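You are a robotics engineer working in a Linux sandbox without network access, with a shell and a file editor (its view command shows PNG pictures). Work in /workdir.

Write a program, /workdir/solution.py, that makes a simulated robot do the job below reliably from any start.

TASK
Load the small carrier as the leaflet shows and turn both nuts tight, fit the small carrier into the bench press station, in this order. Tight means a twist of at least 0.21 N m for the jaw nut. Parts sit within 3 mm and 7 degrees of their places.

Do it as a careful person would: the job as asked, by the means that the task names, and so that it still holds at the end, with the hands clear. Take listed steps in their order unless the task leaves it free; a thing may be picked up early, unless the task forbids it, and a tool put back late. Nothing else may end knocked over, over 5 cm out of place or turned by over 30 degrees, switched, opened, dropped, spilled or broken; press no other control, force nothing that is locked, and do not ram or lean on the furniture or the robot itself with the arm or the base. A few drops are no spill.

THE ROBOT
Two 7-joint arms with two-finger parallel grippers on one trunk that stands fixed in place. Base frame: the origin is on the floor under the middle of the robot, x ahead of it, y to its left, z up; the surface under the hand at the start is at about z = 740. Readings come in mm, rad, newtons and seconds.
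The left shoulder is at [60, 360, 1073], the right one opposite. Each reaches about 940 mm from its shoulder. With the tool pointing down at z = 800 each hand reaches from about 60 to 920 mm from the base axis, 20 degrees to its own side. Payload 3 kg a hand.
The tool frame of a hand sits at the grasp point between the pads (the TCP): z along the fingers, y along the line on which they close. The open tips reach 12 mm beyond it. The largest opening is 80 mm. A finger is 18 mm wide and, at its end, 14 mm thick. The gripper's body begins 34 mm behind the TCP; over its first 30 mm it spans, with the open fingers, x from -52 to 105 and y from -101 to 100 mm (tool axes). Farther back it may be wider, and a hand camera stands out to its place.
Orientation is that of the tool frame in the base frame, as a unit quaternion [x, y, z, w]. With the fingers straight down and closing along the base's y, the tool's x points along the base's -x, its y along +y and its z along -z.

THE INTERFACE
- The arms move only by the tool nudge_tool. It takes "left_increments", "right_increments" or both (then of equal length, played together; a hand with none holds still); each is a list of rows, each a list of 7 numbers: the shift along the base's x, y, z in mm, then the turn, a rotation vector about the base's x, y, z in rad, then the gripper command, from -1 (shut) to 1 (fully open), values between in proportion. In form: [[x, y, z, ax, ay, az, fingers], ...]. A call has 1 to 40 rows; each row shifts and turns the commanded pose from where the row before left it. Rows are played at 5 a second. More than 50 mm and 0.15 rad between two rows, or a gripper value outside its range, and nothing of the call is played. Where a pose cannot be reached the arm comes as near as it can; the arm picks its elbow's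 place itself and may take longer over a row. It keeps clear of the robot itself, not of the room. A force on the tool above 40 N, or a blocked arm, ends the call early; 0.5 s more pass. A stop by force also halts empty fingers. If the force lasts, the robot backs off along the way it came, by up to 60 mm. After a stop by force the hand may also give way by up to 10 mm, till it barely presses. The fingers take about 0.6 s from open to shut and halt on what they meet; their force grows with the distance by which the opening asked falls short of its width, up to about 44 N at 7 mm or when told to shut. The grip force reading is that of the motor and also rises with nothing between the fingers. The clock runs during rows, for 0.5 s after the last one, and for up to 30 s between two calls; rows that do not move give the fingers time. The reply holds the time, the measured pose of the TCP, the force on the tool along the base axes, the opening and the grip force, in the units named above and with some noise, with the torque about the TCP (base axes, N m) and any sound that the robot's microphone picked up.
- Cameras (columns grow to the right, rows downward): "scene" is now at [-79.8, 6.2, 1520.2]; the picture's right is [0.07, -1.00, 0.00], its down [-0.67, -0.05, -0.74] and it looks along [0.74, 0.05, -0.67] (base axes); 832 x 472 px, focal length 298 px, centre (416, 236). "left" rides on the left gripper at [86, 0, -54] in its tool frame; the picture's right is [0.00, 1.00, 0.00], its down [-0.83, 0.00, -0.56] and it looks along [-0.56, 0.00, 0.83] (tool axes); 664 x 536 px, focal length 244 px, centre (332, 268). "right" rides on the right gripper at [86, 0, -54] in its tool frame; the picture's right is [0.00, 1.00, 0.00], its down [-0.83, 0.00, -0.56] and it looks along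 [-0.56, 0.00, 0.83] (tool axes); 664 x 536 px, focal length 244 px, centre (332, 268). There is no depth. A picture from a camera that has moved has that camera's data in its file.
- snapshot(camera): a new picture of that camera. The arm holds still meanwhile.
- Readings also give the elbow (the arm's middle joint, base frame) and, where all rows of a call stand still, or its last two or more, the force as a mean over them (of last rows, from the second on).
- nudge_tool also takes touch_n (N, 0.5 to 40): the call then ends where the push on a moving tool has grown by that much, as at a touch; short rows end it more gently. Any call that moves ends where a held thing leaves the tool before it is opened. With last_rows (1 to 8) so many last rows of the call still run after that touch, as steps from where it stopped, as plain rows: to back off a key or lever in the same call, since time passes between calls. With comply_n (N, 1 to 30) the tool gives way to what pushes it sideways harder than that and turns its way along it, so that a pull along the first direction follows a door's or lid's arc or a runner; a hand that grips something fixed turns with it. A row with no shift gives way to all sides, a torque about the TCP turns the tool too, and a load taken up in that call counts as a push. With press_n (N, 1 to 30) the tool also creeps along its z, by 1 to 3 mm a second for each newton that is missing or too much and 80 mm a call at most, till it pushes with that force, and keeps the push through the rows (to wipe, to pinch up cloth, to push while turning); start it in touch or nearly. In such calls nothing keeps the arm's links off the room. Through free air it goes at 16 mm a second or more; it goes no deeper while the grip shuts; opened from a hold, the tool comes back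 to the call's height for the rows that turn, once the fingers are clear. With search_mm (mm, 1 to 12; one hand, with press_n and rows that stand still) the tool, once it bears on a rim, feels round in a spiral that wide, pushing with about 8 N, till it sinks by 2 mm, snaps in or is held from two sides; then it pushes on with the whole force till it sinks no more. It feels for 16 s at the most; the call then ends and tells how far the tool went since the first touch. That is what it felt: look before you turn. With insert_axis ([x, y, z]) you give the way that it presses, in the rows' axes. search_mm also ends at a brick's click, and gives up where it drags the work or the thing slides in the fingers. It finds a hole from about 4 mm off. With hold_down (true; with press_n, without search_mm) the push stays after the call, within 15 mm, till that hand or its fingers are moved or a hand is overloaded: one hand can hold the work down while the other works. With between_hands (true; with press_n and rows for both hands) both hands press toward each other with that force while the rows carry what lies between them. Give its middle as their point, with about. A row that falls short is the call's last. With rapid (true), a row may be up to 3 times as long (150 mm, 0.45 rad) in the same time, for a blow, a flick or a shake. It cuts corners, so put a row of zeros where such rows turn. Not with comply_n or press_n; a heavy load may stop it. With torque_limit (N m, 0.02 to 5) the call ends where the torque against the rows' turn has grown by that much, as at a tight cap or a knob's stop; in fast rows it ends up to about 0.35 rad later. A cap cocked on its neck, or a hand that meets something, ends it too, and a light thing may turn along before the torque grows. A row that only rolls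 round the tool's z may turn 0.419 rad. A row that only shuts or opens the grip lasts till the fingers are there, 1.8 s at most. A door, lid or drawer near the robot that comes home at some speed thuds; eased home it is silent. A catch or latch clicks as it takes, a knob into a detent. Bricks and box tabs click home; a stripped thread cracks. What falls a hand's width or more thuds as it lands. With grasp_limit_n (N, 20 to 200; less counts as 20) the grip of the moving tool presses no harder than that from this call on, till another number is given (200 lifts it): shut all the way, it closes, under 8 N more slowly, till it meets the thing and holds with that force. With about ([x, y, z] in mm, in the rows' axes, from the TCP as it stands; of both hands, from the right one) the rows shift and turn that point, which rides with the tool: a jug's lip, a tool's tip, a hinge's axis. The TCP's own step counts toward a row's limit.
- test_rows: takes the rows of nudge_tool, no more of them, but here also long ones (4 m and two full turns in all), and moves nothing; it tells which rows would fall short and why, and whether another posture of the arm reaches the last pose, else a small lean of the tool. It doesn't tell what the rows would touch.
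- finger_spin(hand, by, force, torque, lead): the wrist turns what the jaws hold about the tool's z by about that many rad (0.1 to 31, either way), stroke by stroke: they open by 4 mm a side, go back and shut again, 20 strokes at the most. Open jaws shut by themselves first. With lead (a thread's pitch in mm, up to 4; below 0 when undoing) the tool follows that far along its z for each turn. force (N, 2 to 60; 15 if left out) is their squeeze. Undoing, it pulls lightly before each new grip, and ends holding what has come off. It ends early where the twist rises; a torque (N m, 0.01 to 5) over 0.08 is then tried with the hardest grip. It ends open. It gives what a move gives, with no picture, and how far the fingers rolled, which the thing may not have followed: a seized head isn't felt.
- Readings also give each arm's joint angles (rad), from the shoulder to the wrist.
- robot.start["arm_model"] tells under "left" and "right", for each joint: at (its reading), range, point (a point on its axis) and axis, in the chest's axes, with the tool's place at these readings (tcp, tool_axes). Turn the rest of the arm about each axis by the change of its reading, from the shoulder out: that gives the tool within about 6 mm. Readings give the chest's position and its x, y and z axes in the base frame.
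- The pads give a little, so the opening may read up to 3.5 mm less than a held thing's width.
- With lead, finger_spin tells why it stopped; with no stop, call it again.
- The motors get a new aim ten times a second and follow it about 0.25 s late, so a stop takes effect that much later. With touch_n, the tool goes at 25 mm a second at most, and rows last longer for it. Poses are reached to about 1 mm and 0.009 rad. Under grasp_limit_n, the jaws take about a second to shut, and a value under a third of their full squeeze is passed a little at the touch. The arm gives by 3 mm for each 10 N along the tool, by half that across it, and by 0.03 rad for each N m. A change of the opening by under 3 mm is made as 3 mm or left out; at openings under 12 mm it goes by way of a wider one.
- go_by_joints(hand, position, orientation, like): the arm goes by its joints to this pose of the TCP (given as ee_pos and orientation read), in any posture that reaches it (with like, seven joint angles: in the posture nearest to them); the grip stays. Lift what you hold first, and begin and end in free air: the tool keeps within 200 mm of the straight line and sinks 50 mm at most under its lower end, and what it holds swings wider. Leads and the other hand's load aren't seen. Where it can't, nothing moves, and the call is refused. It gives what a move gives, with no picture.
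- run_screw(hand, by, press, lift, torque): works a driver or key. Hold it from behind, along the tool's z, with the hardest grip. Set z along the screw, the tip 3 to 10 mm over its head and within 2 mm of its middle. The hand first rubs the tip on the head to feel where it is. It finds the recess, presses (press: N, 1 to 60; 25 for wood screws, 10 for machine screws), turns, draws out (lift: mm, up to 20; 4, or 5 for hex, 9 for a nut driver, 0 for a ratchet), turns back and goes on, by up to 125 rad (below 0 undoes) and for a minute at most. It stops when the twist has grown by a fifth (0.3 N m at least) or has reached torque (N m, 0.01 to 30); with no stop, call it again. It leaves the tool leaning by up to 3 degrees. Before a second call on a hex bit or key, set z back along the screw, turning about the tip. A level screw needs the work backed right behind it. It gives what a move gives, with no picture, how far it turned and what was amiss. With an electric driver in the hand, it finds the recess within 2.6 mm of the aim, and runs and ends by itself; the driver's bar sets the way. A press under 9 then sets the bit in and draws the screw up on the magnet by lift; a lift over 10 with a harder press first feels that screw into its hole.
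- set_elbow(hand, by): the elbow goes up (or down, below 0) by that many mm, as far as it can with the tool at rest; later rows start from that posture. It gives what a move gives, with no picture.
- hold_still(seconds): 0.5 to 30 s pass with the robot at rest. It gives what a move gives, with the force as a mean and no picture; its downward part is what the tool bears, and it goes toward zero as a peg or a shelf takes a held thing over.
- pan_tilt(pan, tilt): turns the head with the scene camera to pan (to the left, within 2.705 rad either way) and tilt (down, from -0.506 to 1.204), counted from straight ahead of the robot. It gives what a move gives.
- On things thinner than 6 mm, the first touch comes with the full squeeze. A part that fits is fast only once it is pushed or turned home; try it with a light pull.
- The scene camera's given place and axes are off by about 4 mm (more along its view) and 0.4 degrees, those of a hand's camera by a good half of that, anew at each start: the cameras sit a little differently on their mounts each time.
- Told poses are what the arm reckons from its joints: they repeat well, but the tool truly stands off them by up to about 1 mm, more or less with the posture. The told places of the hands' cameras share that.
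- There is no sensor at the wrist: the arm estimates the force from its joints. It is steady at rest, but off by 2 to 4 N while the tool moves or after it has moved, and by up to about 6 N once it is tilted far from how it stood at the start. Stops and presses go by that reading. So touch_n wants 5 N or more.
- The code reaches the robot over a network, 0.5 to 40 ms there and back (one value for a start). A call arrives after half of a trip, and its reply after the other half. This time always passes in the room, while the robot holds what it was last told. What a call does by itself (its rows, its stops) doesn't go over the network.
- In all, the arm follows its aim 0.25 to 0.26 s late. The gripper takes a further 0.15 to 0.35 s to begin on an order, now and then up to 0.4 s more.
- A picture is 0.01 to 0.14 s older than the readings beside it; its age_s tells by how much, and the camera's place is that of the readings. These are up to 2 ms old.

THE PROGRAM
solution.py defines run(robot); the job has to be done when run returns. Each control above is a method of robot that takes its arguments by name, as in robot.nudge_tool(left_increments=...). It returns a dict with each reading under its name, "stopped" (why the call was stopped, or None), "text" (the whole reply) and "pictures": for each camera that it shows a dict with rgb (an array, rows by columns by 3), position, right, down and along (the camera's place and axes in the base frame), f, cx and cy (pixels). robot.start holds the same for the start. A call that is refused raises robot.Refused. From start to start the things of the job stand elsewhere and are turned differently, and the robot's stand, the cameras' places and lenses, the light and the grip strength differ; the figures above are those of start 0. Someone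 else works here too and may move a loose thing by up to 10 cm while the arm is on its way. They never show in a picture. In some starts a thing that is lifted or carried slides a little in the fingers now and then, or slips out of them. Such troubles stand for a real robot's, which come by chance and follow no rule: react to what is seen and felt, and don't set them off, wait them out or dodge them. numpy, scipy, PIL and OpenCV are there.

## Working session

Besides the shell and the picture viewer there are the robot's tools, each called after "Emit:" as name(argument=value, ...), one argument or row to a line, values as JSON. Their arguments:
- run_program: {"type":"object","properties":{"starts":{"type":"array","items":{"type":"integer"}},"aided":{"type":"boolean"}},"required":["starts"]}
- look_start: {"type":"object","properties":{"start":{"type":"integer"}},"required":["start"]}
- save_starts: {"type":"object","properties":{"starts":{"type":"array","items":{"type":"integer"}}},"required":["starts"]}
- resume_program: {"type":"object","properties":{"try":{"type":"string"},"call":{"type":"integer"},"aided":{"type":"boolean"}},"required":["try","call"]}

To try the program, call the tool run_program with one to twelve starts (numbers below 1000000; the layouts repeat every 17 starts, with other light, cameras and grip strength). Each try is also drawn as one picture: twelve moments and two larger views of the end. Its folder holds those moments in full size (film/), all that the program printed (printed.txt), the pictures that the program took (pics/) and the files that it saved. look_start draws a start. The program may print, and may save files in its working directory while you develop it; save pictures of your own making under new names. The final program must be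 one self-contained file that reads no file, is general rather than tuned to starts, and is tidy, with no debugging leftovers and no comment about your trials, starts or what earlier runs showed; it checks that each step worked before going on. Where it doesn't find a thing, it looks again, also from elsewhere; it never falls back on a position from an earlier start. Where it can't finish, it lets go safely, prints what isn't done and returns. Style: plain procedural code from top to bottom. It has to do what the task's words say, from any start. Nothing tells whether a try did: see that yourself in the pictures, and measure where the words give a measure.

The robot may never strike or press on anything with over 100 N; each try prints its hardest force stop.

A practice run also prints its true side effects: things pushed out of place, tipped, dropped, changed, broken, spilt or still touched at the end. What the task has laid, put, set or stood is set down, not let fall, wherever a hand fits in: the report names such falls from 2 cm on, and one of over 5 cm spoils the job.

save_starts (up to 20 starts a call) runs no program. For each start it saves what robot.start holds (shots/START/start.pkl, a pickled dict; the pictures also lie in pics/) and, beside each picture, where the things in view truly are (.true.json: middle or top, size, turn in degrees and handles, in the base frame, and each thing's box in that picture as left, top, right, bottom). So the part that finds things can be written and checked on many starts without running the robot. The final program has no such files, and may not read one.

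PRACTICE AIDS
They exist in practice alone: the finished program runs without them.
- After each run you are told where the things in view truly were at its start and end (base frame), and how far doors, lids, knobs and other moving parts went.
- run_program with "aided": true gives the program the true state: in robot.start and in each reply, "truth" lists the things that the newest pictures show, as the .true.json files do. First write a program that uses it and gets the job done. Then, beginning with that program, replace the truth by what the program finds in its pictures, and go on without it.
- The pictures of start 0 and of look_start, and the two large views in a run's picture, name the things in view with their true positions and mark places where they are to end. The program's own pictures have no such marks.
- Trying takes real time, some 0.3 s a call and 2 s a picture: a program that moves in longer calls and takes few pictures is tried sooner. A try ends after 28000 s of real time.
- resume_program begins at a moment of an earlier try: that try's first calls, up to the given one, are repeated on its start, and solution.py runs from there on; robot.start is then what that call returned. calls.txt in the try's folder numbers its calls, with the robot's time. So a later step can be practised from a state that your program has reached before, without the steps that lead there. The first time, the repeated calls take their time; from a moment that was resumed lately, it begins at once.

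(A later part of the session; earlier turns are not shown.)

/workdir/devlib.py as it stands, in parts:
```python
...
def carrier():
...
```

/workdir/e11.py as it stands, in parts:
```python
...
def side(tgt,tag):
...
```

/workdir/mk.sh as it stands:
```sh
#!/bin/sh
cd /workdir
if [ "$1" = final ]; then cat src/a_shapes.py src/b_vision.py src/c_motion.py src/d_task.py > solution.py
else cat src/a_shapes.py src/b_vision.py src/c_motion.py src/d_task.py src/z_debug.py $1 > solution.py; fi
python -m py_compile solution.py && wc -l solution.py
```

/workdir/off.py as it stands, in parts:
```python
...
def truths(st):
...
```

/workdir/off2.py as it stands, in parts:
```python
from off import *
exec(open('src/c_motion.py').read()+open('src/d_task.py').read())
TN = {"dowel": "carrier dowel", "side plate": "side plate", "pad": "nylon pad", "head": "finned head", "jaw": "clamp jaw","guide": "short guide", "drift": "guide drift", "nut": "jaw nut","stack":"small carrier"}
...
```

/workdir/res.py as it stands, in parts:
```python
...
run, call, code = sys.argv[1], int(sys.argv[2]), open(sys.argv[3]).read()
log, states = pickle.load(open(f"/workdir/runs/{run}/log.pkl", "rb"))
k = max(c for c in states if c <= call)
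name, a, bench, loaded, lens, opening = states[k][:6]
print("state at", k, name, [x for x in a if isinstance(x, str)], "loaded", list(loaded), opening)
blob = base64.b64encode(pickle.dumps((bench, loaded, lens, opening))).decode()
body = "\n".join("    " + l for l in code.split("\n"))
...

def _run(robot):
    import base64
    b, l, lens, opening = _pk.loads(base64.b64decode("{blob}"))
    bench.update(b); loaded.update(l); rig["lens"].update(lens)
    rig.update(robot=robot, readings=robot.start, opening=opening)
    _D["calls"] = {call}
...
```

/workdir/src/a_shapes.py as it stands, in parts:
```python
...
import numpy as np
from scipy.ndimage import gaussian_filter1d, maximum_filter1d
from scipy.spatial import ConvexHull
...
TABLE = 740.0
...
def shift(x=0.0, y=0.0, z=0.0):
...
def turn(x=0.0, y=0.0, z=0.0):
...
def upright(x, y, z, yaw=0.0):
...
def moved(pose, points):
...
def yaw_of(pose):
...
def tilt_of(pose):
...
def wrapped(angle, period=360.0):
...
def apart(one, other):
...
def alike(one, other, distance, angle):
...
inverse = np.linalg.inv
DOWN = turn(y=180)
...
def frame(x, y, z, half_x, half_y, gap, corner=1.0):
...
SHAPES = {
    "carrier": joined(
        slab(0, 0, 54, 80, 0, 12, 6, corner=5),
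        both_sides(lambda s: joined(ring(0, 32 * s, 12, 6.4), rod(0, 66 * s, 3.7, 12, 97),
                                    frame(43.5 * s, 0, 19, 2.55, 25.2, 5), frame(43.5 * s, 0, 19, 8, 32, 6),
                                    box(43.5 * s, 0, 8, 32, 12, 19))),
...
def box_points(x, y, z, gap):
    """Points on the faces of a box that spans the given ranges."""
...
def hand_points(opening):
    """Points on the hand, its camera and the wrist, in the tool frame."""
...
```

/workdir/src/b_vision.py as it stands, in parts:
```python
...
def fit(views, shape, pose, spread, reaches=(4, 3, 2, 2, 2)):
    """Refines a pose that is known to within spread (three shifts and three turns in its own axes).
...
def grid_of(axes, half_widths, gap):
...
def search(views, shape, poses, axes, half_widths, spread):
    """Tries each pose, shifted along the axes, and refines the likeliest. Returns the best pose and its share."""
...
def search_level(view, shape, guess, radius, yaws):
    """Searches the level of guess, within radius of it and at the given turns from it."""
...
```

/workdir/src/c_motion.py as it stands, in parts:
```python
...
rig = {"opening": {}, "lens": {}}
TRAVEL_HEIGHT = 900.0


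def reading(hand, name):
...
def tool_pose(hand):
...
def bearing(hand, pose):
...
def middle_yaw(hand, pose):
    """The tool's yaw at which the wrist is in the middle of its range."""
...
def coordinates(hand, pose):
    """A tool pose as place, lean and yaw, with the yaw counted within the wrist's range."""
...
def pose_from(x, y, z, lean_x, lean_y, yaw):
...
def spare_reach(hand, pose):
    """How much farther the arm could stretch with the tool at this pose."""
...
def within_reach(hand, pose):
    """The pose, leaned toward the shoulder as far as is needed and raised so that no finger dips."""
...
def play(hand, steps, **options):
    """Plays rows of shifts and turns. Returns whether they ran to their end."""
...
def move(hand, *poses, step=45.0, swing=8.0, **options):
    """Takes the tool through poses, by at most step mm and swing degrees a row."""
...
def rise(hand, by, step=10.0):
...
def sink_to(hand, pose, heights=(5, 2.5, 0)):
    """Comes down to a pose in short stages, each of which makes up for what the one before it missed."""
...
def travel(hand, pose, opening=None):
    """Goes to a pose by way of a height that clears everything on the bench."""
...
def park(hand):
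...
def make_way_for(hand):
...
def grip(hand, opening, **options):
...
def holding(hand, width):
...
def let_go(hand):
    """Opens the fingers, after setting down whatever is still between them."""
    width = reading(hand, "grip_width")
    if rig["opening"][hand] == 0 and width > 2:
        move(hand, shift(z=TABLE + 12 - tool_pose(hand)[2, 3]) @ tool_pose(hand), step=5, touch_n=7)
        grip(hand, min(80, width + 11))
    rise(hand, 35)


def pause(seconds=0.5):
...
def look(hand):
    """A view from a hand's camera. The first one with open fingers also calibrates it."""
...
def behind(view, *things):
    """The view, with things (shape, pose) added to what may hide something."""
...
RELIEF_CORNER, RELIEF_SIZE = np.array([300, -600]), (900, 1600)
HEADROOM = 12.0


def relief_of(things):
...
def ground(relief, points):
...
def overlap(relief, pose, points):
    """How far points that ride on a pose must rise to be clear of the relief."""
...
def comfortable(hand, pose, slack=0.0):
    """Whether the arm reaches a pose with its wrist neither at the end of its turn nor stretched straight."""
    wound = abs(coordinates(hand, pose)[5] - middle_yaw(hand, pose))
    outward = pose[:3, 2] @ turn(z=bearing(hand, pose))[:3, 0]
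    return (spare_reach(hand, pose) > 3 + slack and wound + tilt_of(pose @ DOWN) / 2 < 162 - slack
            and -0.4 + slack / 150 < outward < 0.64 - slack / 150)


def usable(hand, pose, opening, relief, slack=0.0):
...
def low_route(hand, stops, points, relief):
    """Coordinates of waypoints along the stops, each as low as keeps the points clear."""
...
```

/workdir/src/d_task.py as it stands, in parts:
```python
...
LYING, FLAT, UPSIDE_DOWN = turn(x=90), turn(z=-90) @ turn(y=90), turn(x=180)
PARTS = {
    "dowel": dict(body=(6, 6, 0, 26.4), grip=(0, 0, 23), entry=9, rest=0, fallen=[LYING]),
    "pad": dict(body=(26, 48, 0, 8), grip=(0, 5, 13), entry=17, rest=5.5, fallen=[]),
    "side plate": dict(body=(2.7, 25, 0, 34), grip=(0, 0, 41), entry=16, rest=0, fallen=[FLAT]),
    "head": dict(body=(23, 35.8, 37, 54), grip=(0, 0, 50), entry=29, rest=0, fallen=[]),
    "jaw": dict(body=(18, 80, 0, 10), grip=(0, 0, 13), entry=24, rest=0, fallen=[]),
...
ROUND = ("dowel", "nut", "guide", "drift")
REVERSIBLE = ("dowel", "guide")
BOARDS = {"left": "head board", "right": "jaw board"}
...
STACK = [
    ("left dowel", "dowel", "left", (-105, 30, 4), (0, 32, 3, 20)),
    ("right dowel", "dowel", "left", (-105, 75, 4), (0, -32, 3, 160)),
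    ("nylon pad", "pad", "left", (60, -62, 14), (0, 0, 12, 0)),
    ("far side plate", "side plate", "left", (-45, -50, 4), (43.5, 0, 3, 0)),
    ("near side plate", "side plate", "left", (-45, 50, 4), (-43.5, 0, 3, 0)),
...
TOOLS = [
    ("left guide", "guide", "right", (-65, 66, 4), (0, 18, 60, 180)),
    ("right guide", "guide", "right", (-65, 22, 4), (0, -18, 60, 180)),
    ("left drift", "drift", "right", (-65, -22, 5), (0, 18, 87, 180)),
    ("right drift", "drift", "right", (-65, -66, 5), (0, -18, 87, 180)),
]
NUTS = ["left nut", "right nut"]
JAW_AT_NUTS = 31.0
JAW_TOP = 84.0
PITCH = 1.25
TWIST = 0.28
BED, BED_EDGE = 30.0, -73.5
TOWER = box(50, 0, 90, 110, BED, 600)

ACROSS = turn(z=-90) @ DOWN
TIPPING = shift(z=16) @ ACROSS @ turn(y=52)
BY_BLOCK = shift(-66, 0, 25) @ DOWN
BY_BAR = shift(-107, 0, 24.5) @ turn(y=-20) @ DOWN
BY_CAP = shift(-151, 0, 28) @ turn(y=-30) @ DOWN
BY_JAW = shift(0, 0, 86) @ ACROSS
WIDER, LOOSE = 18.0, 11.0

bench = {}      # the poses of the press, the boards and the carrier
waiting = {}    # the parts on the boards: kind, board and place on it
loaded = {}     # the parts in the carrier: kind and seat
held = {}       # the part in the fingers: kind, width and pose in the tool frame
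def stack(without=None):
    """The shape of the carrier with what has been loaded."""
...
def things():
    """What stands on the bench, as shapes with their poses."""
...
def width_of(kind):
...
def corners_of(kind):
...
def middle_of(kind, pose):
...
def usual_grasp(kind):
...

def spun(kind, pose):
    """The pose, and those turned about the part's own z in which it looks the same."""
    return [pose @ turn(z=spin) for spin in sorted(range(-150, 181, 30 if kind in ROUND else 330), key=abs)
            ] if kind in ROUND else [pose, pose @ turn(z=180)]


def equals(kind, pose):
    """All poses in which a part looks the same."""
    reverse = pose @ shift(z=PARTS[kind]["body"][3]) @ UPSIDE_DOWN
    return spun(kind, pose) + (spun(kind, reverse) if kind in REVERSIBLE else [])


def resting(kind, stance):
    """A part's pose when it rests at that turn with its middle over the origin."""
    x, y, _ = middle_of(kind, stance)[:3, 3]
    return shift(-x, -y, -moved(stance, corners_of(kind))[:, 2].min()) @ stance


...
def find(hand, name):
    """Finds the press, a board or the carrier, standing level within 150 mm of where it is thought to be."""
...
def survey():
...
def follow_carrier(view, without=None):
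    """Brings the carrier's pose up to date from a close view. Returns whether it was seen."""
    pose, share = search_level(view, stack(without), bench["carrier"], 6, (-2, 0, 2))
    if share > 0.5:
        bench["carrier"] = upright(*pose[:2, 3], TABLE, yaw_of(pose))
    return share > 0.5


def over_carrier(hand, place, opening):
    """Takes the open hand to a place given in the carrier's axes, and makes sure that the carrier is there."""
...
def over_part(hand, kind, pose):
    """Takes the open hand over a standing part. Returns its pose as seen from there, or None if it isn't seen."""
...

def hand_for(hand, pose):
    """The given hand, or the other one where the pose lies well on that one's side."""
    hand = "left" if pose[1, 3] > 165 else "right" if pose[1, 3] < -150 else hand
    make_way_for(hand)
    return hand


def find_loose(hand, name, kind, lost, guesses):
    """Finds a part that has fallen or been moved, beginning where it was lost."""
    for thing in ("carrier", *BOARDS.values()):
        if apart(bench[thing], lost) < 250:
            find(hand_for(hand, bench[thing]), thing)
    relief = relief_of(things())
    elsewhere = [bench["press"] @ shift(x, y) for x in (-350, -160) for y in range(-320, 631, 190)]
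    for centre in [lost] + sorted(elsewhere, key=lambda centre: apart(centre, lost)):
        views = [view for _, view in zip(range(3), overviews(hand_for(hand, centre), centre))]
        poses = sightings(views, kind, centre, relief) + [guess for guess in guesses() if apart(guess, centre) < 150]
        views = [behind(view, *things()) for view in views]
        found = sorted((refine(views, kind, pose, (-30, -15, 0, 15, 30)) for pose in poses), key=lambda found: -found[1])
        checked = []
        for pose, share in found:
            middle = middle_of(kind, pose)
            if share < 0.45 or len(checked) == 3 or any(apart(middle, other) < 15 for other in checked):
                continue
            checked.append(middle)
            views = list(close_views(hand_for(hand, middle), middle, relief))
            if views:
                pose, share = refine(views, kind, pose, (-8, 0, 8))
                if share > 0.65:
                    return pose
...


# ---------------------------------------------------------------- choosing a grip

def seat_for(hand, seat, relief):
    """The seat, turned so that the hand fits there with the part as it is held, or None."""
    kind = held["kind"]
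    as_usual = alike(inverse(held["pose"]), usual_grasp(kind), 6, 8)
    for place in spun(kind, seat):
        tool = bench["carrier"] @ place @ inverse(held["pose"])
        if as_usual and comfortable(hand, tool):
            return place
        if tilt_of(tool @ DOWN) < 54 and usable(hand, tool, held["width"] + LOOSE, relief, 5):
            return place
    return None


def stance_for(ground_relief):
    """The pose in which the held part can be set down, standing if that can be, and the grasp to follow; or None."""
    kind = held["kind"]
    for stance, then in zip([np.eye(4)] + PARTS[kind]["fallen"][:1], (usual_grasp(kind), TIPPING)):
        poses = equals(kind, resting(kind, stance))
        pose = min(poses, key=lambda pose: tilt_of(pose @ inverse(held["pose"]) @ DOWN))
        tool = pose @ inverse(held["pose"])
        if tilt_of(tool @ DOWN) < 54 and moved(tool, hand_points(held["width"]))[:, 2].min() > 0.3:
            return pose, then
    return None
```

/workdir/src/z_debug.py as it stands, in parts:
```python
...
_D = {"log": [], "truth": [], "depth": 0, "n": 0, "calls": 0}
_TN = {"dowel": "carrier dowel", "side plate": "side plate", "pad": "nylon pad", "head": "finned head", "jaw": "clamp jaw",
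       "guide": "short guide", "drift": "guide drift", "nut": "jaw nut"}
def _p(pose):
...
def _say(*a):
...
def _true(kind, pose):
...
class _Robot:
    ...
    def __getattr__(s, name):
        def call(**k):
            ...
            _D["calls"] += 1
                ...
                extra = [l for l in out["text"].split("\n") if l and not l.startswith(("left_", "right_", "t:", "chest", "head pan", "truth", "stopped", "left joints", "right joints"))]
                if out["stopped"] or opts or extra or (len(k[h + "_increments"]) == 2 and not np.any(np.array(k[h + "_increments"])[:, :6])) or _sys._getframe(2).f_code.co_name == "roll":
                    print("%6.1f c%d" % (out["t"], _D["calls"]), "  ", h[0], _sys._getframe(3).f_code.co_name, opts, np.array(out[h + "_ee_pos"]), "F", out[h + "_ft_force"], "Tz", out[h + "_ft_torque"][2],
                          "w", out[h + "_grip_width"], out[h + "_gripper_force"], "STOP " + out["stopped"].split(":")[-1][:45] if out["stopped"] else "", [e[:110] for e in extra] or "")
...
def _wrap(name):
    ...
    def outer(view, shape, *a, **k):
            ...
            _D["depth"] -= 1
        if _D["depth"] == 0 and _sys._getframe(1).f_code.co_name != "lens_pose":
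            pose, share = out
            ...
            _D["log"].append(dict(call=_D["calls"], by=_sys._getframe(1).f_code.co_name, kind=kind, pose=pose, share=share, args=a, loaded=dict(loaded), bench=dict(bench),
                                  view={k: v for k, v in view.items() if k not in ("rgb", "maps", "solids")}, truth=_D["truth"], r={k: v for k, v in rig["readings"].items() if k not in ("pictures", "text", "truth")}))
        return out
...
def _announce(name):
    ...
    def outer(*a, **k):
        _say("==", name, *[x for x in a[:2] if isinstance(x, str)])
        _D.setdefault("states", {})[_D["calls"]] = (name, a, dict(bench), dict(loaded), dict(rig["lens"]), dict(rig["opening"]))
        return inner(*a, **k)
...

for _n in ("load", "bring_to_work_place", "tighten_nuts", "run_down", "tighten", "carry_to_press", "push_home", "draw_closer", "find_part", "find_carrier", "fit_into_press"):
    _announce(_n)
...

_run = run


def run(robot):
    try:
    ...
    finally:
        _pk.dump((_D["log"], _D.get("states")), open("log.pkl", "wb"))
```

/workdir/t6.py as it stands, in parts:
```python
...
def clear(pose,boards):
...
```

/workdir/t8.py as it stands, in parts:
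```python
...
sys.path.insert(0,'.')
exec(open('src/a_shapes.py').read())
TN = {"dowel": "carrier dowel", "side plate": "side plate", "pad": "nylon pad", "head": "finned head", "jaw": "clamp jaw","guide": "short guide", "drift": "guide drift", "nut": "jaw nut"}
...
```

```bash
cd /workdir && python - <<'EOF'
s=open('src/d_task.py').read()
s=s[:s.index('# ---------------------------------------------------------------- choosing a grip')]
a=s.index('def spun(kind, pose):'); b=s.index('def resting(kind, stance):')
s=s[:a]+'''def equals(kind, pose):
    """The pose, and the others in which a part looks the same."""
    ends = [pose] + ([pose @ shift(z=PARTS[kind]["body"][3]) @ UPSIDE_DOWN] if kind in REVERSIBLE else [])
    spins = sorted(range(-150, 181, 30), key=abs) if kind in ROUND else (0, 180)
    return [end @ turn(z=spin) for end in ends for spin in spins]


'''+s[b:]
s+='''# ---------------------------------------------------------------- choosing a grip
# A hold is a part's pose in the tool frame.

def hold_for_seat(hand, kind, seat, hold, width, relief):
    """The hold, counted so that the hand fits over the seat; None where it fits in no way."""
    grasp, usual = inverse(hold), usual_grasp(kind)
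    as_usual = alike(grasp, usual, 6, 8) and grasp[2, 3] > usual[2, 3] - 2
    for same in equals(kind, hold):
        tool = bench["carrier"] @ seat @ inverse(same)
        if comfortable(hand, tool) if as_usual else usable(hand, tool, width + LOOSE, relief, 5):
            return same
    return None


def hold_for_bench(kind, hold, width):
    """A hold, a pose of rest (standing if that can be) and the grasp to follow it; None where there is no way."""
    for stance, then in zip([np.eye(4)] + PARTS[kind]["fallen"][:1], (usual_grasp(kind), TIPPING)):
        rest = resting(kind, stance)
        same = min(equals(kind, hold), key=lambda same: tilt_of(rest @ inverse(same) @ DOWN))
        tool = rest @ inverse(same)
        if tilt_of(tool @ DOWN) < STEEPEST and moved(tool, hand_points(width + LOOSE))[:, 2].min() > 0.5:
            return same, rest, then
    return None


def pinches(hand, kind, pose, relief):
    """The ways to close the fingers on a part as it lies: how awkward each is, the tool's pose and the width."""
    half_x, half_y, bottom, top = PARTS[kind]["body"]
    halves = np.array([half_x, half_y, (top - bottom) / 2])
    body = pose @ shift(z=(top + bottom) / 2)
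    if kind in ROUND:
        body = body @ turn(z=np.degrees(np.arctan2(-body[2, 0], body[2, 1])))
    spins = range(0, 180, 30) if kind in ROUND and abs(body[2, 2]) > 0.97 else [0]
    for frame_, axis, sign in [(body @ turn(z=spin), axis, sign) for spin in spins for axis in range(3) for sign in (1, -1)]:
        closing = sign * frame_[:3, axis]
        if abs(closing[2]) > 0.65 or halves[axis] > 30 or (kind in ROUND and axis == 1):
            continue
        spans = halves * ((0, 0, 1) if kind in ROUND and axis == 0 else (0.8, 0.8, 0) if kind in ROUND else 1 - np.eye(3)[axis])
        face = moved(frame_, grid_of(np.eye(3), spans, 1.5))
        sideways = np.cross(closing, (0, 0, -1)) / np.linalg.norm(closing[:2])
        square = frame_.copy()
        square[:3, :3] = np.stack([sideways, closing, np.cross(sideways, closing)], 1)
        for lean in (0, 18, -18, 35, -35, 52):
            for aside in range(-25, 26, 5):
                tool = square @ shift(aside) @ turn(y=lean) @ shift(z=-3)
                if not comfortable(hand, tool, 5):
                    continue
                tool = tool @ shift(z=min(0, 29 + moved(inverse(tool) @ pose, corners_of(kind))[:, 2].min()))
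                higher = max(0, overlap(relief, tool, hand_points(2 * halves[axis] + WIDER)) + 0.6)
                tool = shift(*square[:3, 2] * higher / square[2, 2]) @ tool
                x, _, z = moved(inverse(tool), face).T
                bite = np.min([9 - abs(x), 11.5 - z, z + 4], axis=0).max()
                if bite > 2:
                    off_middle = np.linalg.norm(moved(inverse(tool @ shift(z=4)), body[:3, 3])[:1])
                    yield abs(lean) / 20 + off_middle / 5 - min(bite, 6) + 3 * (axis > 0), tool, 2 * halves[axis]


def choose_grasp(hand, kind, pose, seat, skip):
    """The part's pose, a tool pose and the width to grip: for the seat if that can be, else to set the part right."""
    relief = relief_of(things())
    if tilt_of(pose) < 2.5:
        pose = upright(*pose[:3, 3], yaw_of(pose))
    choices = []
    for same in equals(kind, pose):
        tool = same @ usual_grasp(kind)
        if tilt_of(same) < 30 and usable(hand, within_reach(hand, tool), width_of(kind) + WIDER, relief):
            if not skip:
                return same, tool, width_of(kind)
            choices.append((-100, same, tool, width_of(kind)))
    for awkward, tool, width in pinches(hand, kind, pose, maximum_filter(relief, 5)):
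        hold = inverse(tool) @ pose
        on_bench = hold_for_bench(kind, hold, width)
        if hold_for_seat(hand, kind, seat, hold, width, relief) is not None:
            choices.append((awkward, pose, tool, width))
        elif on_bench is not None:
            choices.append((awkward + (50 if on_bench[2] is TIPPING else 5), pose, tool, width))
    if not choices:
        raise RuntimeError(f"a {kind} lies where the fingers can't get at it")
    return sorted(choices, key=lambda choice: choice[0])[skip % len(choices)][1:]


def room_for(hand, kind, grasps, relief):
    """A free, level spot near the hand at which it can use the given grasps."""
    footprint = grid_of(np.eye(3)[:2], [np.linalg.norm(corners_of(kind), axis=1).max() + 6] * 2, 2)
    spots = [bench["press"] @ shift(x, y) for x in range(-400, -149, 25) for y in range(-375, 626, 25)]
    for spot in sorted(spots, key=lambda spot: apart(spot, tool_pose(hand))):
        heights = ground(relief, moved(spot, footprint))
        if np.ptp(heights) > 0.1 or apart(spot, bench["carrier"]) < 140 or hand_for_side(hand, spot) != hand:
            continue
        for yaw in range(0, 360, 20):
            place = upright(*spot[:2, 3], heights[0], yaw)
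            if all(usable(hand, place @ grasp, 70, relief, 12) for grasp in grasps):
                return place
    raise RuntimeError(f"there is no room to set a {kind} down")


# ---------------------------------------------------------------- loading

def draw_closer(hand, jaw, by):
    """Hooks both fingers behind a jaw that lies too far off to be gripped, and draws it closer."""
    outward = jaw if abs(wrapped(yaw_of(jaw) - bearing(hand, jaw))) < 90 else jaw @ turn(z=180)
    hook = outward @ shift(31, 0, 17.5) @ turn(y=-35) @ turn(z=180) @ DOWN
    travel(hand, shift(z=30) @ hook, 44)
    if not move(hand, hook, step=6, touch_n=10):
        rise(hand, 1.5)
    move(hand, shift(*-(by + 6) * outward[:3, 0]) @ tool_pose(hand), step=4, touch_n=30)
    move(hand, shift(*5 * outward[:3, 0]) @ tool_pose(hand), shift(z=40) @ hook, step=12)
    return shift(*-by * outward[:3, 0]) @ jaw


def pick(hand, kind, pose, square, width):
    """Closes the fingers on a part from a tool pose that is square to it. Returns whether they hold it."""
    grasp = within_reach(hand, square)
    back = np.array([0, 0, 1]) - square[2, 1] * square[:3, 1]
    travel(hand, shift(*(26 if tilt_of(pose) < 30 else 45) * back) @ grasp, width + WIDER)
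    move(hand, shift(*12 * back) @ grasp, grasp, step=6, touch_n=8)
    if tool_pose(hand)[2, 3] < grasp[2, 3] + 3:
        grip(hand, 0)
        if holding(hand, width):
            missed = inverse(square) @ tool_pose(hand)
            pitch = np.degrees(np.arctan2(missed[0, 2], missed[2, 2]))
            held.update(kind=kind, width=width,
                        hold=inverse(square @ shift(missed[0, 3], 0, missed[2, 3]) @ turn(y=pitch)) @ pose)
            return True
        grip(hand, width + WIDER)
    rise(hand, 35)
    return False


def carry(hand, goal):
    """Takes the held part to a pose by the lowest way that is clear. Returns whether it is still held."""
    here, there = tool_pose(hand), goal @ inverse(held["hold"])
    if not alike(here, there, 15, 15):
        low, high = corners_of(held["kind"]).min(0) - (5, 5, 0), corners_of(held["kind"]).max(0) + (5, 5, 0)
        points = np.vstack([hand_points(held["width"]), moved(held["hold"], box_points(*zip(low, high), 3))])
        detours = [[shift(*(bench["carrier"] @ shift(x) - there)[:2, 3]) @ there] for x in (120, -120)]
        relief = relief_of(things())
        route = min((low_route(hand, [here, *detour, there], points, relief) for detour in [[]] + detours),
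                    key=lambda route: route[:, 2].max() + len(route))
        move(hand, pose_from(*route[0]), step=8)
        if holding(hand, held["width"]):
            move(hand, *[pose_from(*waypoint) for waypoint in route[1:]], step=25)
    if holding(hand, held["width"]):
        move(hand, there, step=12)
    return holding(hand, held["width"])


def see_hold(view):
    """Brings the hold up to date from a picture: as it was, unless the part has clearly slid."""
    tool, shape, hold = view["tool"], SHAPES[held["kind"]], held["hold"]
    into_part = np.kron(np.eye(2), abs(hold[:3, :3].T))
    pose, share = fit([view], shape, tool @ hold, into_part @ (0.5, 0.2, 0.3, 0.7, 0.5, 0.2))
    poses = [tool @ turn(y=pitch) @ hold for pitch in range(-24, 25, 3)]
    level = np.cross(tool[:3, 1], (0, 0, 1))
    slid, slid_share = search([view], shape, poses, (np.cross(level, tool[:3, 1]), level), (14, 2),
                              into_part @ (1.5, 0.3, 2, 1.5, 3, 0.5))
    if slid_share > max(share + 0.12, 0.55):
        held["hold"] = inverse(tool) @ slid
    elif share > 0.5:
        held["hold"] = inverse(tool) @ pose


def line_up(hand, seat):
    """Holds the part just over its seat, true to it by sight. Returns whether it is there."""
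    entrance = shift(z=PARTS[held["kind"]]["entry"]) @ seat
    if not carry(hand, shift(z=11) @ bench["carrier"] @ entrance):
        return False
    view = look(hand)
    if not holding(hand, held["width"]):
        return False
    see_hold(behind(view, (stack(), bench["carrier"])))
    if not follow_carrier(behind(view, (SHAPES[held["kind"]], view["tool"] @ held["hold"]))):
        other = "left" if hand == "right" else "right"
        rise(hand, 0)
        find(other, "carrier")
        park(other)
        return False
    hover = bench["carrier"] @ entrance @ inverse(held["hold"])
    if not alike(hover, tool_pose(hand), 4, 3):
        return False
    sink_to(hand, shift(z=2) @ hover)
    return holding(hand, held["width"])


def insert(hand, seat, circling):
    """Lowers a lined-up part onto its seat, circling by that many mm as it enters. Returns whether it got there."""
    def height():
        return (tool_pose(hand) @ held["hold"])[2, 3] - TABLE - seat[2, 3] - rest

    rest = PARTS[held["kind"]]["rest"]
    if circling:
        turns = np.arange(25) * np.pi / 3.5
        radii = circling * np.minimum(1, np.minimum(turns, turns[::-1]) / 2)
        path_down = np.stack([radii * np.cos(turns), radii * np.sin(turns), np.linspace(0, -5, 25)], 1)
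        play(hand, np.hstack([np.diff(path_down, axis=0), np.zeros((24, 3))]), touch_n=14)
    if holding(hand, held["width"]):
        move(hand, shift(z=-height() - 2) @ tool_pose(hand), step=3, touch_n=7)
    if holding(hand, held["width"]) and height() > max(2, rest):
        play(hand, np.zeros((12, 6)), press_n=9, insert_axis=[0, 0, -1])
    return holding(hand, held["width"]) and height() < max(2.5, rest)


def release(hand):
    grip(hand, held["width"] + LOOSE)
    rise(hand, 30)


def put_on_seat(hand, seat):
    """Puts the held part on its seat and lets go. Returns whether it did."""
    circlings = [0, 1.3, 2, 2.8]
    for _ in range(10):
        hold = hold_for_seat(hand, held["kind"], seat, held["hold"], held["width"], relief_of(things()))
        if hold is None or not circlings or not holding(hand, held["width"]):
            break
        held["hold"] = hold
        if line_up(hand, seat) and insert(hand, seat, circlings.pop(0)):
            if PARTS[held["kind"]]["rest"]:
                rise(hand, 1.5)
            release(hand)
            return True
    return False


def put_on_bench(hand):
    """Sets the held part down where it can be gripped anew. Returns its pose, or None if it is no longer held."""
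    way = hold_for_bench(held["kind"], held["hold"], held["width"])
    if way is None or not holding(hand, held["width"]):
        return None
    held["hold"], rest, then = way
    place = room_for(hand, held["kind"], (rest @ inverse(held["hold"]), then), relief_of(things())) @ rest
    for _ in range(2):
        if not carry(hand, shift(z=14) @ place):
            return None
        see_hold(look(hand))
    move(hand, shift(z=4) @ place @ inverse(held["hold"]), shift(z=-4) @ place @ inverse(held["hold"]), step=2, touch_n=6)
    release(hand)
    return place


def on_seat(kind, pose, seat):
    place = bench["carrier"] @ seat
    return any(alike(same, place, 2.5, 17 if kind in ROUND else 4) and tilt_of(same) < 5
               and abs(same[2, 3] - place[2, 3]) < 2.5 for same in equals(kind, pose))


def seen_seated(hand, kind, seat):
    """Whether the picture shows a part on its seat."""
    view = look(hand)
    follow_carrier(behind(view, (SHAPES[kind], bench["carrier"] @ seat)))
    view, place = behind(view, (stack(), bench["carrier"])), bench["carrier"] @ seat
    pose, share = search([view], SHAPES[kind], [place], (place[:3, 2], place[:3, 0]), (3, 1), (0.5, 0.4, 3, 1, 1, 1))
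    return share > 0.55 and on_seat(kind, pose, seat)


def load(name, hand, seat):
    """Brings a part from its board to its seat, taking it up again wherever it has fallen."""
    kind, board, home = waiting.pop(name)
    pose, standing, misses = bench[board] @ home, True, 0
    make_way_for(hand)
    for _ in range(14):
        seen = over_part(hand, kind, pose) if standing else None
        if seen is None:
            seen = find_loose(hand, name, kind, pose, lambda: [bench[board] @ home, bench["carrier"] @ seat, pose])
            hand = hand_for(hand, seen)
            if on_seat(kind, seen, seat):
                break
        pose, standing = seen, False
        room = (inverse(bench[board]) @ pose)[0, 3] - JAW_AT_NUTS
        if kind == "jaw" and spare_reach(hand, pose @ usual_grasp(kind)) < 0 and tilt_of(pose) < 2.5 and room > 5:
            pose, standing = draw_closer(hand, pose, min(room, 40)), True
        elif not pick(hand, kind, *choose_grasp(hand, kind, pose, seat, misses)):
            misses += 1
        elif put_on_seat(hand, seat):
            if seen_seated(hand, kind, seat):
                break
            pose, misses = bench["carrier"] @ seat, 0
        else:
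            pose, misses = put_on_bench(hand), 0
            standing = pose is not None and tilt_of(pose) < 1
            if pose is None:
                pose = tool_pose(hand)
                let_go(hand)
    else:
        raise RuntimeError(f"the {name} could not be put on its seat")
    loaded[name] = (kind, seat)


# ---------------------------------------------------------------- the carrier on the bench

def take_hold(grasp, width, opening):
    """Grips the carrier with the left hand."""
    make_way_for("left")
    for _ in range(3):
        over_carrier("left", shift(z=40) @ grasp, opening)
        target = within_reach("left", bench["carrier"] @ grasp)
        move("left", target, step=10, touch_n=8)
        if tool_pose("left")[2, 3] < target[2, 3] + 3:
            grip("left", 0)
            if holding("left", width):
                return
            grip("left", opening)
        rise("left", 40)
    raise RuntimeError("the carrier could not be gripped")


def slide_carrier(along):
    """Slides the carrier by its handle till it stands square before the press, that far along the press's x."""
    place = bench["press"] @ shift(along)
    for _ in range(5):
        if alike(bench["carrier"], place, 12, 5):
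            return
        grasp, width = (BY_BAR, 28) if loaded else (BY_BLOCK, 32)
        take_hold(grasp, width, 56)
        grasp_now = inverse(bench["carrier"]) @ tool_pose("left")
        move("left", shift(z=0.5) @ place @ grasp_now, step=10, swing=2.5)
        reached = tool_pose("left") @ inverse(grasp_now)
        bench["carrier"] = upright(*reached[:2, 3], TABLE, yaw_of(reached))
        grip("left", 56)
        rise("left", 40)
        over_carrier("left", shift(z=60) @ BY_BAR if loaded else shift(z=60) @ grasp, 56)
    raise RuntimeError("the carrier could not be brought before the press")


# ---------------------------------------------------------------- nuts

def roll(angle, swing, lead=0.0, **options):
    """Turns the right tool about the vertical, following a thread of that lead."""
    count = int(abs(angle) / swing) + 1
    return play("right", [[0, 0, lead * angle / 360 / count, 0, 0, np.radians(angle / count)]] * count, **options)


def around_nut(name):
    """Puts the open fingers round a nut, with the wrist wound back. Returns the nut's gap to the jaw."""
    def grasp():
        centre = bench["carrier"] @ loaded[name][1] @ shift(z=15)
        return pose_from(*centre[:3, 3], 0, 0, middle_yaw("right", centre) + 150)

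    if apart(tool_pose("right"), grasp()) > 5:
        over_carrier("right", inverse(bench["carrier"]) @ shift(z=30) @ grasp(), width_of("nut") + WIDER)
        move("right", grasp(), step=10, touch_n=8)
    else:
        roll((coordinates("right", grasp()) - coordinates("right", tool_pose("right")))[5], 23)
    view = look("right")
    if not follow_carrier(view, without=name):
        raise RuntimeError("the carrier can't be seen clearly")
    seat = loaded[name][1]
    pose, share = search([behind(view, (stack(without=name), bench["carrier"]))], SHAPES["nut"],
                         [bench["carrier"] @ seat], [(0, 0, 1)], [4], (0.4, 0.4, 3, 0.1, 0.1, 0.1))
    if share < 0.5:
        raise RuntimeError(f"the {name} is not on its stud")
    loaded[name] = ("nut", upright(*seat[:2, 3], max(pose[2, 3] - TABLE, JAW_TOP)))
    if np.linalg.norm((grasp() - tool_pose("right"))[:3, 3]) > 0.9:
        move("right", grasp())
    return pose[2, 3] - TABLE - JAW_TOP


def run_down(name):
    """Runs a nut down to just over the jaw; any farther, and one nut alone would tip the jaw."""
    for _ in range(12):
        gap = around_nut(name)
        if gap < 1.3:
            return
        angle = min(300, (gap - 0.8) / PITCH * 360)
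        grip("right", 0)
        roll(-angle, 23, PITCH)
        grip("right", width_of("nut") + WIDER)
        loaded[name] = ("nut", shift(z=-angle / 360 * PITCH) @ loaded[name][1])
    raise RuntimeError(f"the {name} does not run down")


def tighten(name):
    """Turns a nut till it resists, and on till the fingers slip. Returns whether it was tight from the start."""
    around_nut(name)
    grip("right", 0)
    start, idle, twists = tool_pose("right"), reading("right", "ft_torque")[2], [0.0]
    resists = not roll(-280, 8, PITCH, torque_limit=TWIST)
    turned = coordinates("right", start)[5] - coordinates("right", tool_pose("right"))[5]
    for _ in range(6 if resists and turned < 270 else 0):
        roll(-4, 5)
        twists.append(reading("right", "ft_torque")[2])
    grip("right", width_of("nut") + WIDER)
    idle = (idle + reading("right", "ft_torque")[2]) / 2
    return resists and turned < 30 and max(twists) - idle > TWIST - 0.02


def tighten_nuts():
    """Turns both nuts tight with the right hand, while the left one holds the carrier."""
    slide_carrier(WORK_PLACE)
    take_hold(BY_CAP, 40, 60)
    for name in NUTS:
        run_down(name)
    tight = 0
    for name in NUTS[::-1] * 7:
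        tight = tight + 1 if tighten(name) else 0
        if tight == 2:
            break
    else:
        raise RuntimeError("the nuts do not get tight")
    rise("right", 60, step=20)
    grip("left", 60)
    rise("left", 50)


# ---------------------------------------------------------------- the press

def tipped(angle):
    """The carrier with its nose raised by that angle and its handle's cap on the bench."""
    return shift(-153, 0, -2 + min(2, 2 * abs(angle))) @ turn(y=-angle) @ shift(153, 0, -min(2, 2 * abs(angle)) * 0 )


def see_at_press():
    """Looks at the carrier and the press together. Returns the carrier's pose in the press's axes."""
    press = bench["press"]
    along = (inverse(press) @ bench["carrier"])[0, 3]
    stances = [np.eye(4), shift(z=BED)] + [tipped(angle) for angle in range(3, 16, 2)]
    poses = [press @ shift(along + x) @ turn(z=yaw) @ stance
             for x in (-40, 0, 40) for yaw in range(-6, 7, 2) for stance in stances]
    for aside in (0, 50, -50):
        travel("left", press @ shift(min(along - 100, -235), aside, 190) @ turn(y=-5) @ DOWN, 80)
        view = look("left")
        pose, share = search([view], stack(), poses, press[:3, :2].T, (20, 15), (4, 4, 1.5, 1.5, 1.5, 3))
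        if share > 0.5:
            bench["carrier"] = pose
            press, share = fit([behind(view, (stack(), pose))], SHAPES["press"], press, (2, 2, 0.7, 0.1, 0.1, 0.3))
            if share > 0.6:
                bench["press"] = upright(*press[:2, 3], TABLE, yaw_of(press))
            return inverse(bench["press"]) @ pose
    find("left", "carrier")
    return inverse(bench["press"]) @ bench["carrier"]


def nose_onto_bed():
    """Takes the carrier by its jaw, tips it up on its cap and rests its nose on the press's bed."""
    target = bench["carrier"] @ BY_JAW
    travel("left", target @ shift(z=-30), 54)
    move("left", target @ shift(z=-8), target @ shift(z=1), step=4, touch_n=6)
    grip("left", 0)
    if holding("left", width_of("jaw")):
        grasp = inverse(bench["carrier"]) @ tool_pose("left")
        start = (inverse(bench["press"]) @ bench["carrier"])[0, 3]
        for along, angle, options in ((start, 14, dict(step=3)), (NOSE_ON_BED, 14, dict(step=6)),
                                      (NOSE_ON_BED, 9.5, dict(step=2, touch_n=12))):
            if holding("left", width_of("jaw")):
                move("left", bench["press"] @ shift(along) @ tipped(angle) @ grasp, **options)
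        bench["carrier"] = tool_pose("left") @ inverse(grasp)
    grip("left", 54)
    move("left", tool_pose("left") @ shift(z=-55), step=12)


def push_home(force):
    """Takes the carrier by its handle, levels it and slides it to the stop."""
    target = bench["carrier"] @ BY_BAR
    travel("left", shift(-15, 0, 45) @ target, 52)
    move("left", shift(-10, 0, 30) @ target, step=10)
    move("left", target, step=8, touch_n=8)
    grip("left", 0)
    if holding("left", 28):
        start = (inverse(bench["press"]) @ bench["carrier"])[0, 3]
        move("left", bench["press"] @ shift(start, 0, BED + 1.5) @ BY_BAR, step=3, swing=1)
        if holding("left", 28):
            move("left", bench["press"] @ shift(7, 0, BED + 1) @ BY_BAR, step=5, touch_n=force)
        stop = (inverse(bench["press"]) @ tool_pose("left") @ inverse(BY_BAR))[0, 3]
        for back in (1, 2):
            move("left", bench["press"] @ shift(stop - back, 0, BED) @ BY_BAR)
        bench["carrier"] = tool_pose("left") @ inverse(BY_BAR)
    grip("left", 52)
    move("left", shift(-25, 0, 60) @ tool_pose("left"), step=12)


def fit_into_press():
    slide_carrier(BEFORE_BED)
    for attempt in range(9):
        at = see_at_press()
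        nose = moved(at, (54, 0, 0))
        if alike(at, shift(0.5), 2.5, 2.5) and abs(at[2, 3] - BED) < 3:
            return
        if nose[0] > BED_EDGE + 12 and nose[2] > BED - 2:
            push_home(min(15 + 2 * attempt, 25))
        elif tilt_of(at) < 2.5 and not alike(at, shift(BEFORE_BED + 12), 30, 7):
            slide_carrier(BEFORE_BED)
        else:
            nose_onto_bed()
    raise RuntimeError("the carrier does not go home in the press")


# ---------------------------------------------------------------- the job

def run(robot):
    rig.update(robot=robot, readings=robot.start, opening={"left": 80, "right": 80}, lens={})
    survey()
    slide_carrier(WORK_PLACE)
    for name, _, hand, _, seat in STACK:
        load(name, hand, upright(*seat))
    tighten_nuts()
    for name, _, hand, _, seat in TOOLS:
        load(name, hand, upright(*seat))
    fit_into_press()
    park("left")
'''
s=s.replace('''    return shift(-153, 0, -2 + min(2, 2 * abs(angle))) @ turn(y=-angle) @ shift(153, 0, -min(2, 2 * abs(angle)) * 0 )''','''    return shift(-153) @ turn(y=-angle) @ shift(153, 0, -2)''')
s=s.replace('''BED, BED_EDGE = 30.0, -73.5
''','''BED, BED_EDGE = 30.0, -73.5
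WORK_PLACE, BEFORE_BED, NOSE_ON_BED = -320.0, -162.0, -101.5
''')
s=s.replace('''def hand_for(hand, pose):
    """The given hand, or the other one where the pose lies well on that one's side."""
    hand = "left" if pose[1, 3] > 165 else "right" if pose[1, 3] < -150 else hand
''','''def hand_for_side(hand, pose):
    """The given hand, or the other one where the pose lies well on that one's side."""
    return "left" if pose[1, 3] > 165 else "right" if pose[1, 3] < -150 else hand


def hand_for(hand, pose):
    hand = hand_for_side(hand, pose)
''')
open('src/d_task.py','w').write(s)
s=open('src/c_motion.py').read()
s=s.replace('''HEADROOM = 12.0
''','''HEADROOM = 12.0
STEEPEST = 54.0
''')
s=s.replace('''    return (spare_reach(hand, pose) > 3 + slack and wound + tilt_of(pose @ DOWN) / 2 < 162 - slack
''','''    lean = tilt_of(pose @ DOWN)
    return (lean < STEEPEST and spare_reach(hand, pose) > 3 + slack and wound + lean / 2 < 162 - slack
''')
open('src/c_motion.py','w').write(s)
s=open('src/a_shapes.py').read()
s=s.replace("from scipy.ndimage import gaussian_filter1d, maximum_filter1d","from scipy.ndimage import gaussian_filter1d, maximum_filter, maximum_filter1d")
open('src/a_shapes.py','w').write(s)
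EOF
```

```text
(no output)
```

```bash
cd /workdir && python - <<'EOF'
s=open('src/d_task.py').read()
def rep(a,b):
    global s
    assert s.count(a)==1,(s.count(a),a)
    s=s.replace(a,b)
rep('''    pose, share = search_level(view, stack(without), bench["carrier"], 6, (-2, 0, 2))
    if share > 0.5:
        bench["carrier"] = upright(*pose[:2, 3], TABLE, yaw_of(pose))
    return share > 0.5
''','''    for radius, yaws, least in ((6, (-2, 0, 2), 0.5), (120, range(-30, 31, 3), 0.6)):
        pose, share = search_level(view, stack(without), bench["carrier"], radius, yaws)
        if share > least:
            bench["carrier"] = upright(*pose[:2, 3], TABLE, yaw_of(pose))
            return True
    return False
''')
rep('''        other = "left" if hand == "right" else "right"
        rise(hand, 0)
        find(other, "carrier")
        park(other)
        return False
''','''        return False
''')
rep('''def find_loose(hand, name, kind, lost, guesses):
    """Finds a part that has fallen or been moved, beginning where it was lost."""
    for thing in ("carrier", *BOARDS.values()):
        if apart(bench[thing], lost) < 250:
            find(hand_for(hand, bench[thing]), thing)
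''','''def look_round(hand, place):
    """Finds the carrier and the boards anew, if they stand near a place."""
    for name in ("carrier", *BOARDS.values()):
        if apart(bench[name], place) < 220:
            find(hand_for(hand, bench[name]), name)


def find_loose(hand, name, kind, lost, guesses):
    """Finds a part that has fallen or been moved, beginning where it was lost."""
''')
rep("for guess in guesses() if","for guess in guesses if")
rep('''    travel(hand, shift(*(26 if tilt_of(pose) < 30 else 45) * back) @ grasp, width + WIDER)
    move(hand, shift(*12 * back) @ grasp, grasp, step=6, touch_n=8)
''','''    travel(hand, shift(*28 * back) @ grasp, width + WIDER)
    move(hand, shift(*24 * back) @ grasp)
    move(hand, grasp, step=10, touch_n=8)
''')
a=s.index('def load(name, hand, seat):'); b=s.index('# ---------------------------------------------------------------- the carrier on the bench')
s=s[:a]+'''def load(name, hand, seat):
    """Brings a part from its board to its seat, taking it up again wherever it has fallen."""
    kind, board, home = waiting.pop(name)
    make_way_for(hand)
    last, misses = bench[board] @ home, 0
    pose = over_part(hand, kind, last)
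    for _ in range(12):
        if pose is None:
            lost = tool_pose(hand)
            look_round(hand, lost)
            pose = find_loose(hand, name, kind, lost, [last, bench[board] @ home, bench["carrier"] @ seat])
            hand = hand_for(hand, pose)
            if on_seat(kind, pose, seat):
                break
        last, pose = pose, None
        room = (inverse(bench[board]) @ last)[0, 3] - JAW_AT_NUTS
        if kind == "jaw" and spare_reach(hand, last @ usual_grasp(kind)) < 0 and tilt_of(last) < 2.5 and room > 5:
            pose = over_part(hand, kind, draw_closer(hand, last, min(room, 40)))
        elif not pick(hand, kind, *choose_grasp(hand, kind, last, seat, misses)):
            misses += 1
        elif put_on_seat(hand, seat):
            if seen_seated(hand, kind, seat):
                break
        else:
            last, misses = put_on_bench(hand, last), 0
    else:
        raise RuntimeError(f"the {name} could not be put on its seat")
    loaded[name] = (kind, seat)


'''+s[b:]
a=s.index('def put_on_bench(hand):'); b=s.index('def on_seat(')
s=s[:a]+'''def put_on_bench(hand, place):
    """Sets the part down, if it is still held, where it can be gripped anew. Returns where it last stood."""
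    way = hold_for_bench(held["kind"], held["hold"], held["width"])
    if way is not None and holding(hand, held["width"]):
        held["hold"], rest, then = way
        place = room_for(hand, held["kind"], (rest @ inverse(held["hold"]), then), relief_of(things())) @ rest
        if carry(hand, shift(z=14) @ place):
            see_hold(look(hand))
            sink_to(hand, shift(z=3) @ place @ inverse(held["hold"]))
    let_go(hand)
    return place


'''+s[b:]
rep('''def release(hand):
    grip(hand, held["width"] + LOOSE)
    rise(hand, 30)


''','')
rep('''            release(hand)
''','''            grip(hand, held["width"] + LOOSE)
            rise(hand, 30)
''')
rep('''shift(z=60) @ BY_BAR if loaded else shift(z=60) @ grasp''','''shift(z=60) @ grasp''')
rep('''        if tilt_of(same) < 30 and usable(hand, within_reach(hand, tool), width_of(kind) + WIDER, relief):''',
    '''        if tilt_of(same) < 30 and usable(hand, within_reach(hand, tool), width_of(kind) + WIDER, relief):''')
rep("WIDER, LOOSE = 18.0, 11.0\n","")
open('src/d_task.py','w').write(s)
s=open('src/c_motion.py').read()
rep("TRAVEL_HEIGHT = 900.0\n","TRAVEL_HEIGHT = 900.0\nWIDER, LOOSE = 17.0, 10.0\n")
rep('''step=5, touch_n=7)
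        grip(hand, min(80, width + 11))''','''step=2, touch_n=6)
        grip(hand, min(80, width + LOOSE))''')
open('src/c_motion.py','w').write(s)

s=open('src/z_debug.py').read()
rep('''                                  view={k: v for k, v in view.items() if k not in ("rgb", "maps", "solids")}, truth''','''                                  waiting=dict(waiting), held=dict(held), views=[{k: v for k, v in w.items() if k not in ("rgb", "maps", "solids")} for w in (view if isinstance(view, list) else [view])], truth''')
rep('''_sys._getframe(1).f_code.co_name != "lens_pose"''','''_sys._getframe(1).f_code.co_name not in ("lens_pose", "refine")''')
rep('''dict(rig["lens"]), dict(rig["opening"]))''','''dict(rig["lens"]), dict(rig["opening"]), dict(waiting), dict(held))''')
rep('''("load", "bring_to_work_place", "tighten_nuts", "run_down", "tighten", "carry_to_press", "push_home", "draw_closer", "find_part", "find_carrier", "fit_into_press")''',
    '''("load", "slide_carrier", "tighten_nuts", "run_down", "tighten", "nose_onto_bed", "push_home", "draw_closer", "find_loose", "fit_into_press", "put_on_bench", "see_at_press")''')
rep('''_run = run
''','''_look = look


def look(hand):
    view = _look(hand)
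    view.update(call=_D["calls"], hand=hand, width=reading(hand, "grip_width"))
    return view


_refine = refine


def refine(views, kind, pose, leans):
    out, share = _refine(views, kind, pose, leans)
    if share > 0.45 or len(leans) == 3:
        _say("     refine", len(leans), kind, _p(middle_of(kind, out) @ shift(*-out[:3, 3]) @ out), "share %.2f" % share, _true(kind, middle_of(kind, out)))
    return out, share


_sightings = sightings


def sightings(views, kind, centre, relief):
    _D.setdefault("sight", []).append(dict(call=_D["calls"], kind=kind, centre=centre, loaded=dict(loaded), bench=dict(bench), waiting=dict(waiting), truth=_D["truth"],
                                           views=[{k: v for k, v in w.items() if k not in ("rgb", "maps", "solids")} for w in views]))
    _say("     truly", [(t["centre"], t["yaw"] + 90, t["tilt"], t["foot_top_z"]) for t in _D["truth"] if t["name"] == _TN[kind]])
    return _sightings(views, kind, centre, relief)


_choose = choose_grasp


def choose_grasp(hand, kind, pose, seat, skip):
    out = _choose(hand, kind, pose, seat, skip)
    grasp = inverse(out[0]) @ out[1]
    if skip or not alike(grasp, usual_grasp(kind), 0.1, 0.1):
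        _say("     grasp", coordinates(hand, out[1]), "in part", grasp[:3, 3], "z", grasp[:3, 2], "y", grasp[:3, 1], "w", out[2], "skip", skip)
    return out


_play = play
_INJECT = {"p": 0.0, "most": 1, "rng": np.random.default_rng(0), "count": {}}


def play(hand, steps, **options):
    callers = [_sys._getframe(k).f_code.co_name for k in (1, 2, 3)]
    if "carry" in callers and _INJECT["p"] and rig["opening"][hand] == 0 and _INJECT["count"].get(len(loaded), 0) < _INJECT["most"]:
        hits = np.flatnonzero(_INJECT["rng"].random(len(steps)) < _INJECT["p"])
        if len(hits) and hits[0] < 36:
            k = hits[0]
            _INJECT["count"][len(loaded)] = _INJECT["count"].get(len(loaded), 0) + 1
            rows = [[*map(float, step), -1 if n < k else (held["width"] + 4) / 40 - 1] for n, step in enumerate(steps[:k + 3])]
            rig["readings"] = rig["robot"].nudge_tool(**{f"{hand}_increments": rows})
            pause(1.0)
            _say("!! INJECTED DROP", held["kind"], reading(hand, "ee_pos"))
            rise(hand, 20)
            grip(hand, 0)
            return False
    return _play(hand, steps, **options)


_run = run
''')
rep('''(_D["log"], _D.get("states"))''','''(_D["log"], _D.get("states"), _D.get("sight"))''')
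rep('''_sys._getframe(2).f_code.co_name == "roll"''','''_sys._getframe(3).f_code.co_name == "roll"''')
rep('''h[0], _sys._getframe(3).f_code.co_name''','''h[0], _sys._getframe(4).f_code.co_name''')
open('src/z_debug.py','w').write(s)
s=open('res.py').read()
rep("log, states = pickle.load(open(f\"/workdir/runs/{run}/log.pkl\", \"rb\"))","log, states = pickle.load(open(f\"/workdir/runs/{run}/log.pkl\", \"rb\"))[:2]")
rep("name, a, bench, loaded, lens, opening = states[k][:6]","name, a, bench, loaded, lens, opening, waiting, held = (list(states[k]) + [{}, {}])[:8]")
rep("pickle.dumps((bench, loaded, lens, opening))","pickle.dumps((bench, loaded, lens, opening, waiting, held))")
rep("b, l, lens, opening = ","b, l, lens, opening, w, h = ")
rep("loaded.update(l);","loaded.update(l); waiting.update(w); held.update(h);")
open('res.py','w').write(s)
EOF
./mk.sh; cat > t10.py <<'EOF'
# offline: usual grasps usable in all layouts? routes?
from off2 import *
import time
rig["lens"]={}
for st in range(17):
    T=truths(st)
    def P(n):
        t=[t for t in T if t['name']==n][0]
        return upright(*t['centre'][:2],TABLE,t['yaw']+90)
    try: bench.update({"press":upright(960,90,TABLE),"head board":P("head board"),"jaw board":P("jaw board"),"carrier":upright(640,90,TABLE)})
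    except IndexError: print(st,'missing');continue
    loaded.clear();waiting.clear()
    for name, kind, hand, place, seat in STACK + TOOLS: waiting[name] = (kind, BOARDS[hand], upright(*place, seat[3]))
    out=[]
    for name, kind, hand, place, seat in STACK + TOOLS:
        k,board,home=waiting.pop(name);seat=upright(*seat);pose=bench[board]@home
        relief=relief_of(things())
        tool=within_reach(hand,pose@usual_grasp(kind))
        ov=overlap(relief,tool,hand_points(width_of(kind)+WIDER));c=comfortable(hand,tool)
        hold=inverse(usual_grasp(kind))
        h=hold_for_seat(hand,kind,seat,hold,width_of(kind),relief)
        out.append("%s%.0f/%.0f%s%s"%(kind[:2],ov,tilt_of(tool@DOWN),"" if c else "UNCOMF","" if h is not None and np.allclose(h,hold) else "SEAT"))
        loaded[name]=(kind,seat)
    print(st,*out)
EOF
python t10.py
```

```text
1534 solution.py
0 missing
1 missing
2 missing
3 missing
4 missing
5 missing
6 missing
7 missing
8 missing
9 missing
10 missing
11 missing
12 missing
13 missing
14 missing
15 missing
16 missing
```

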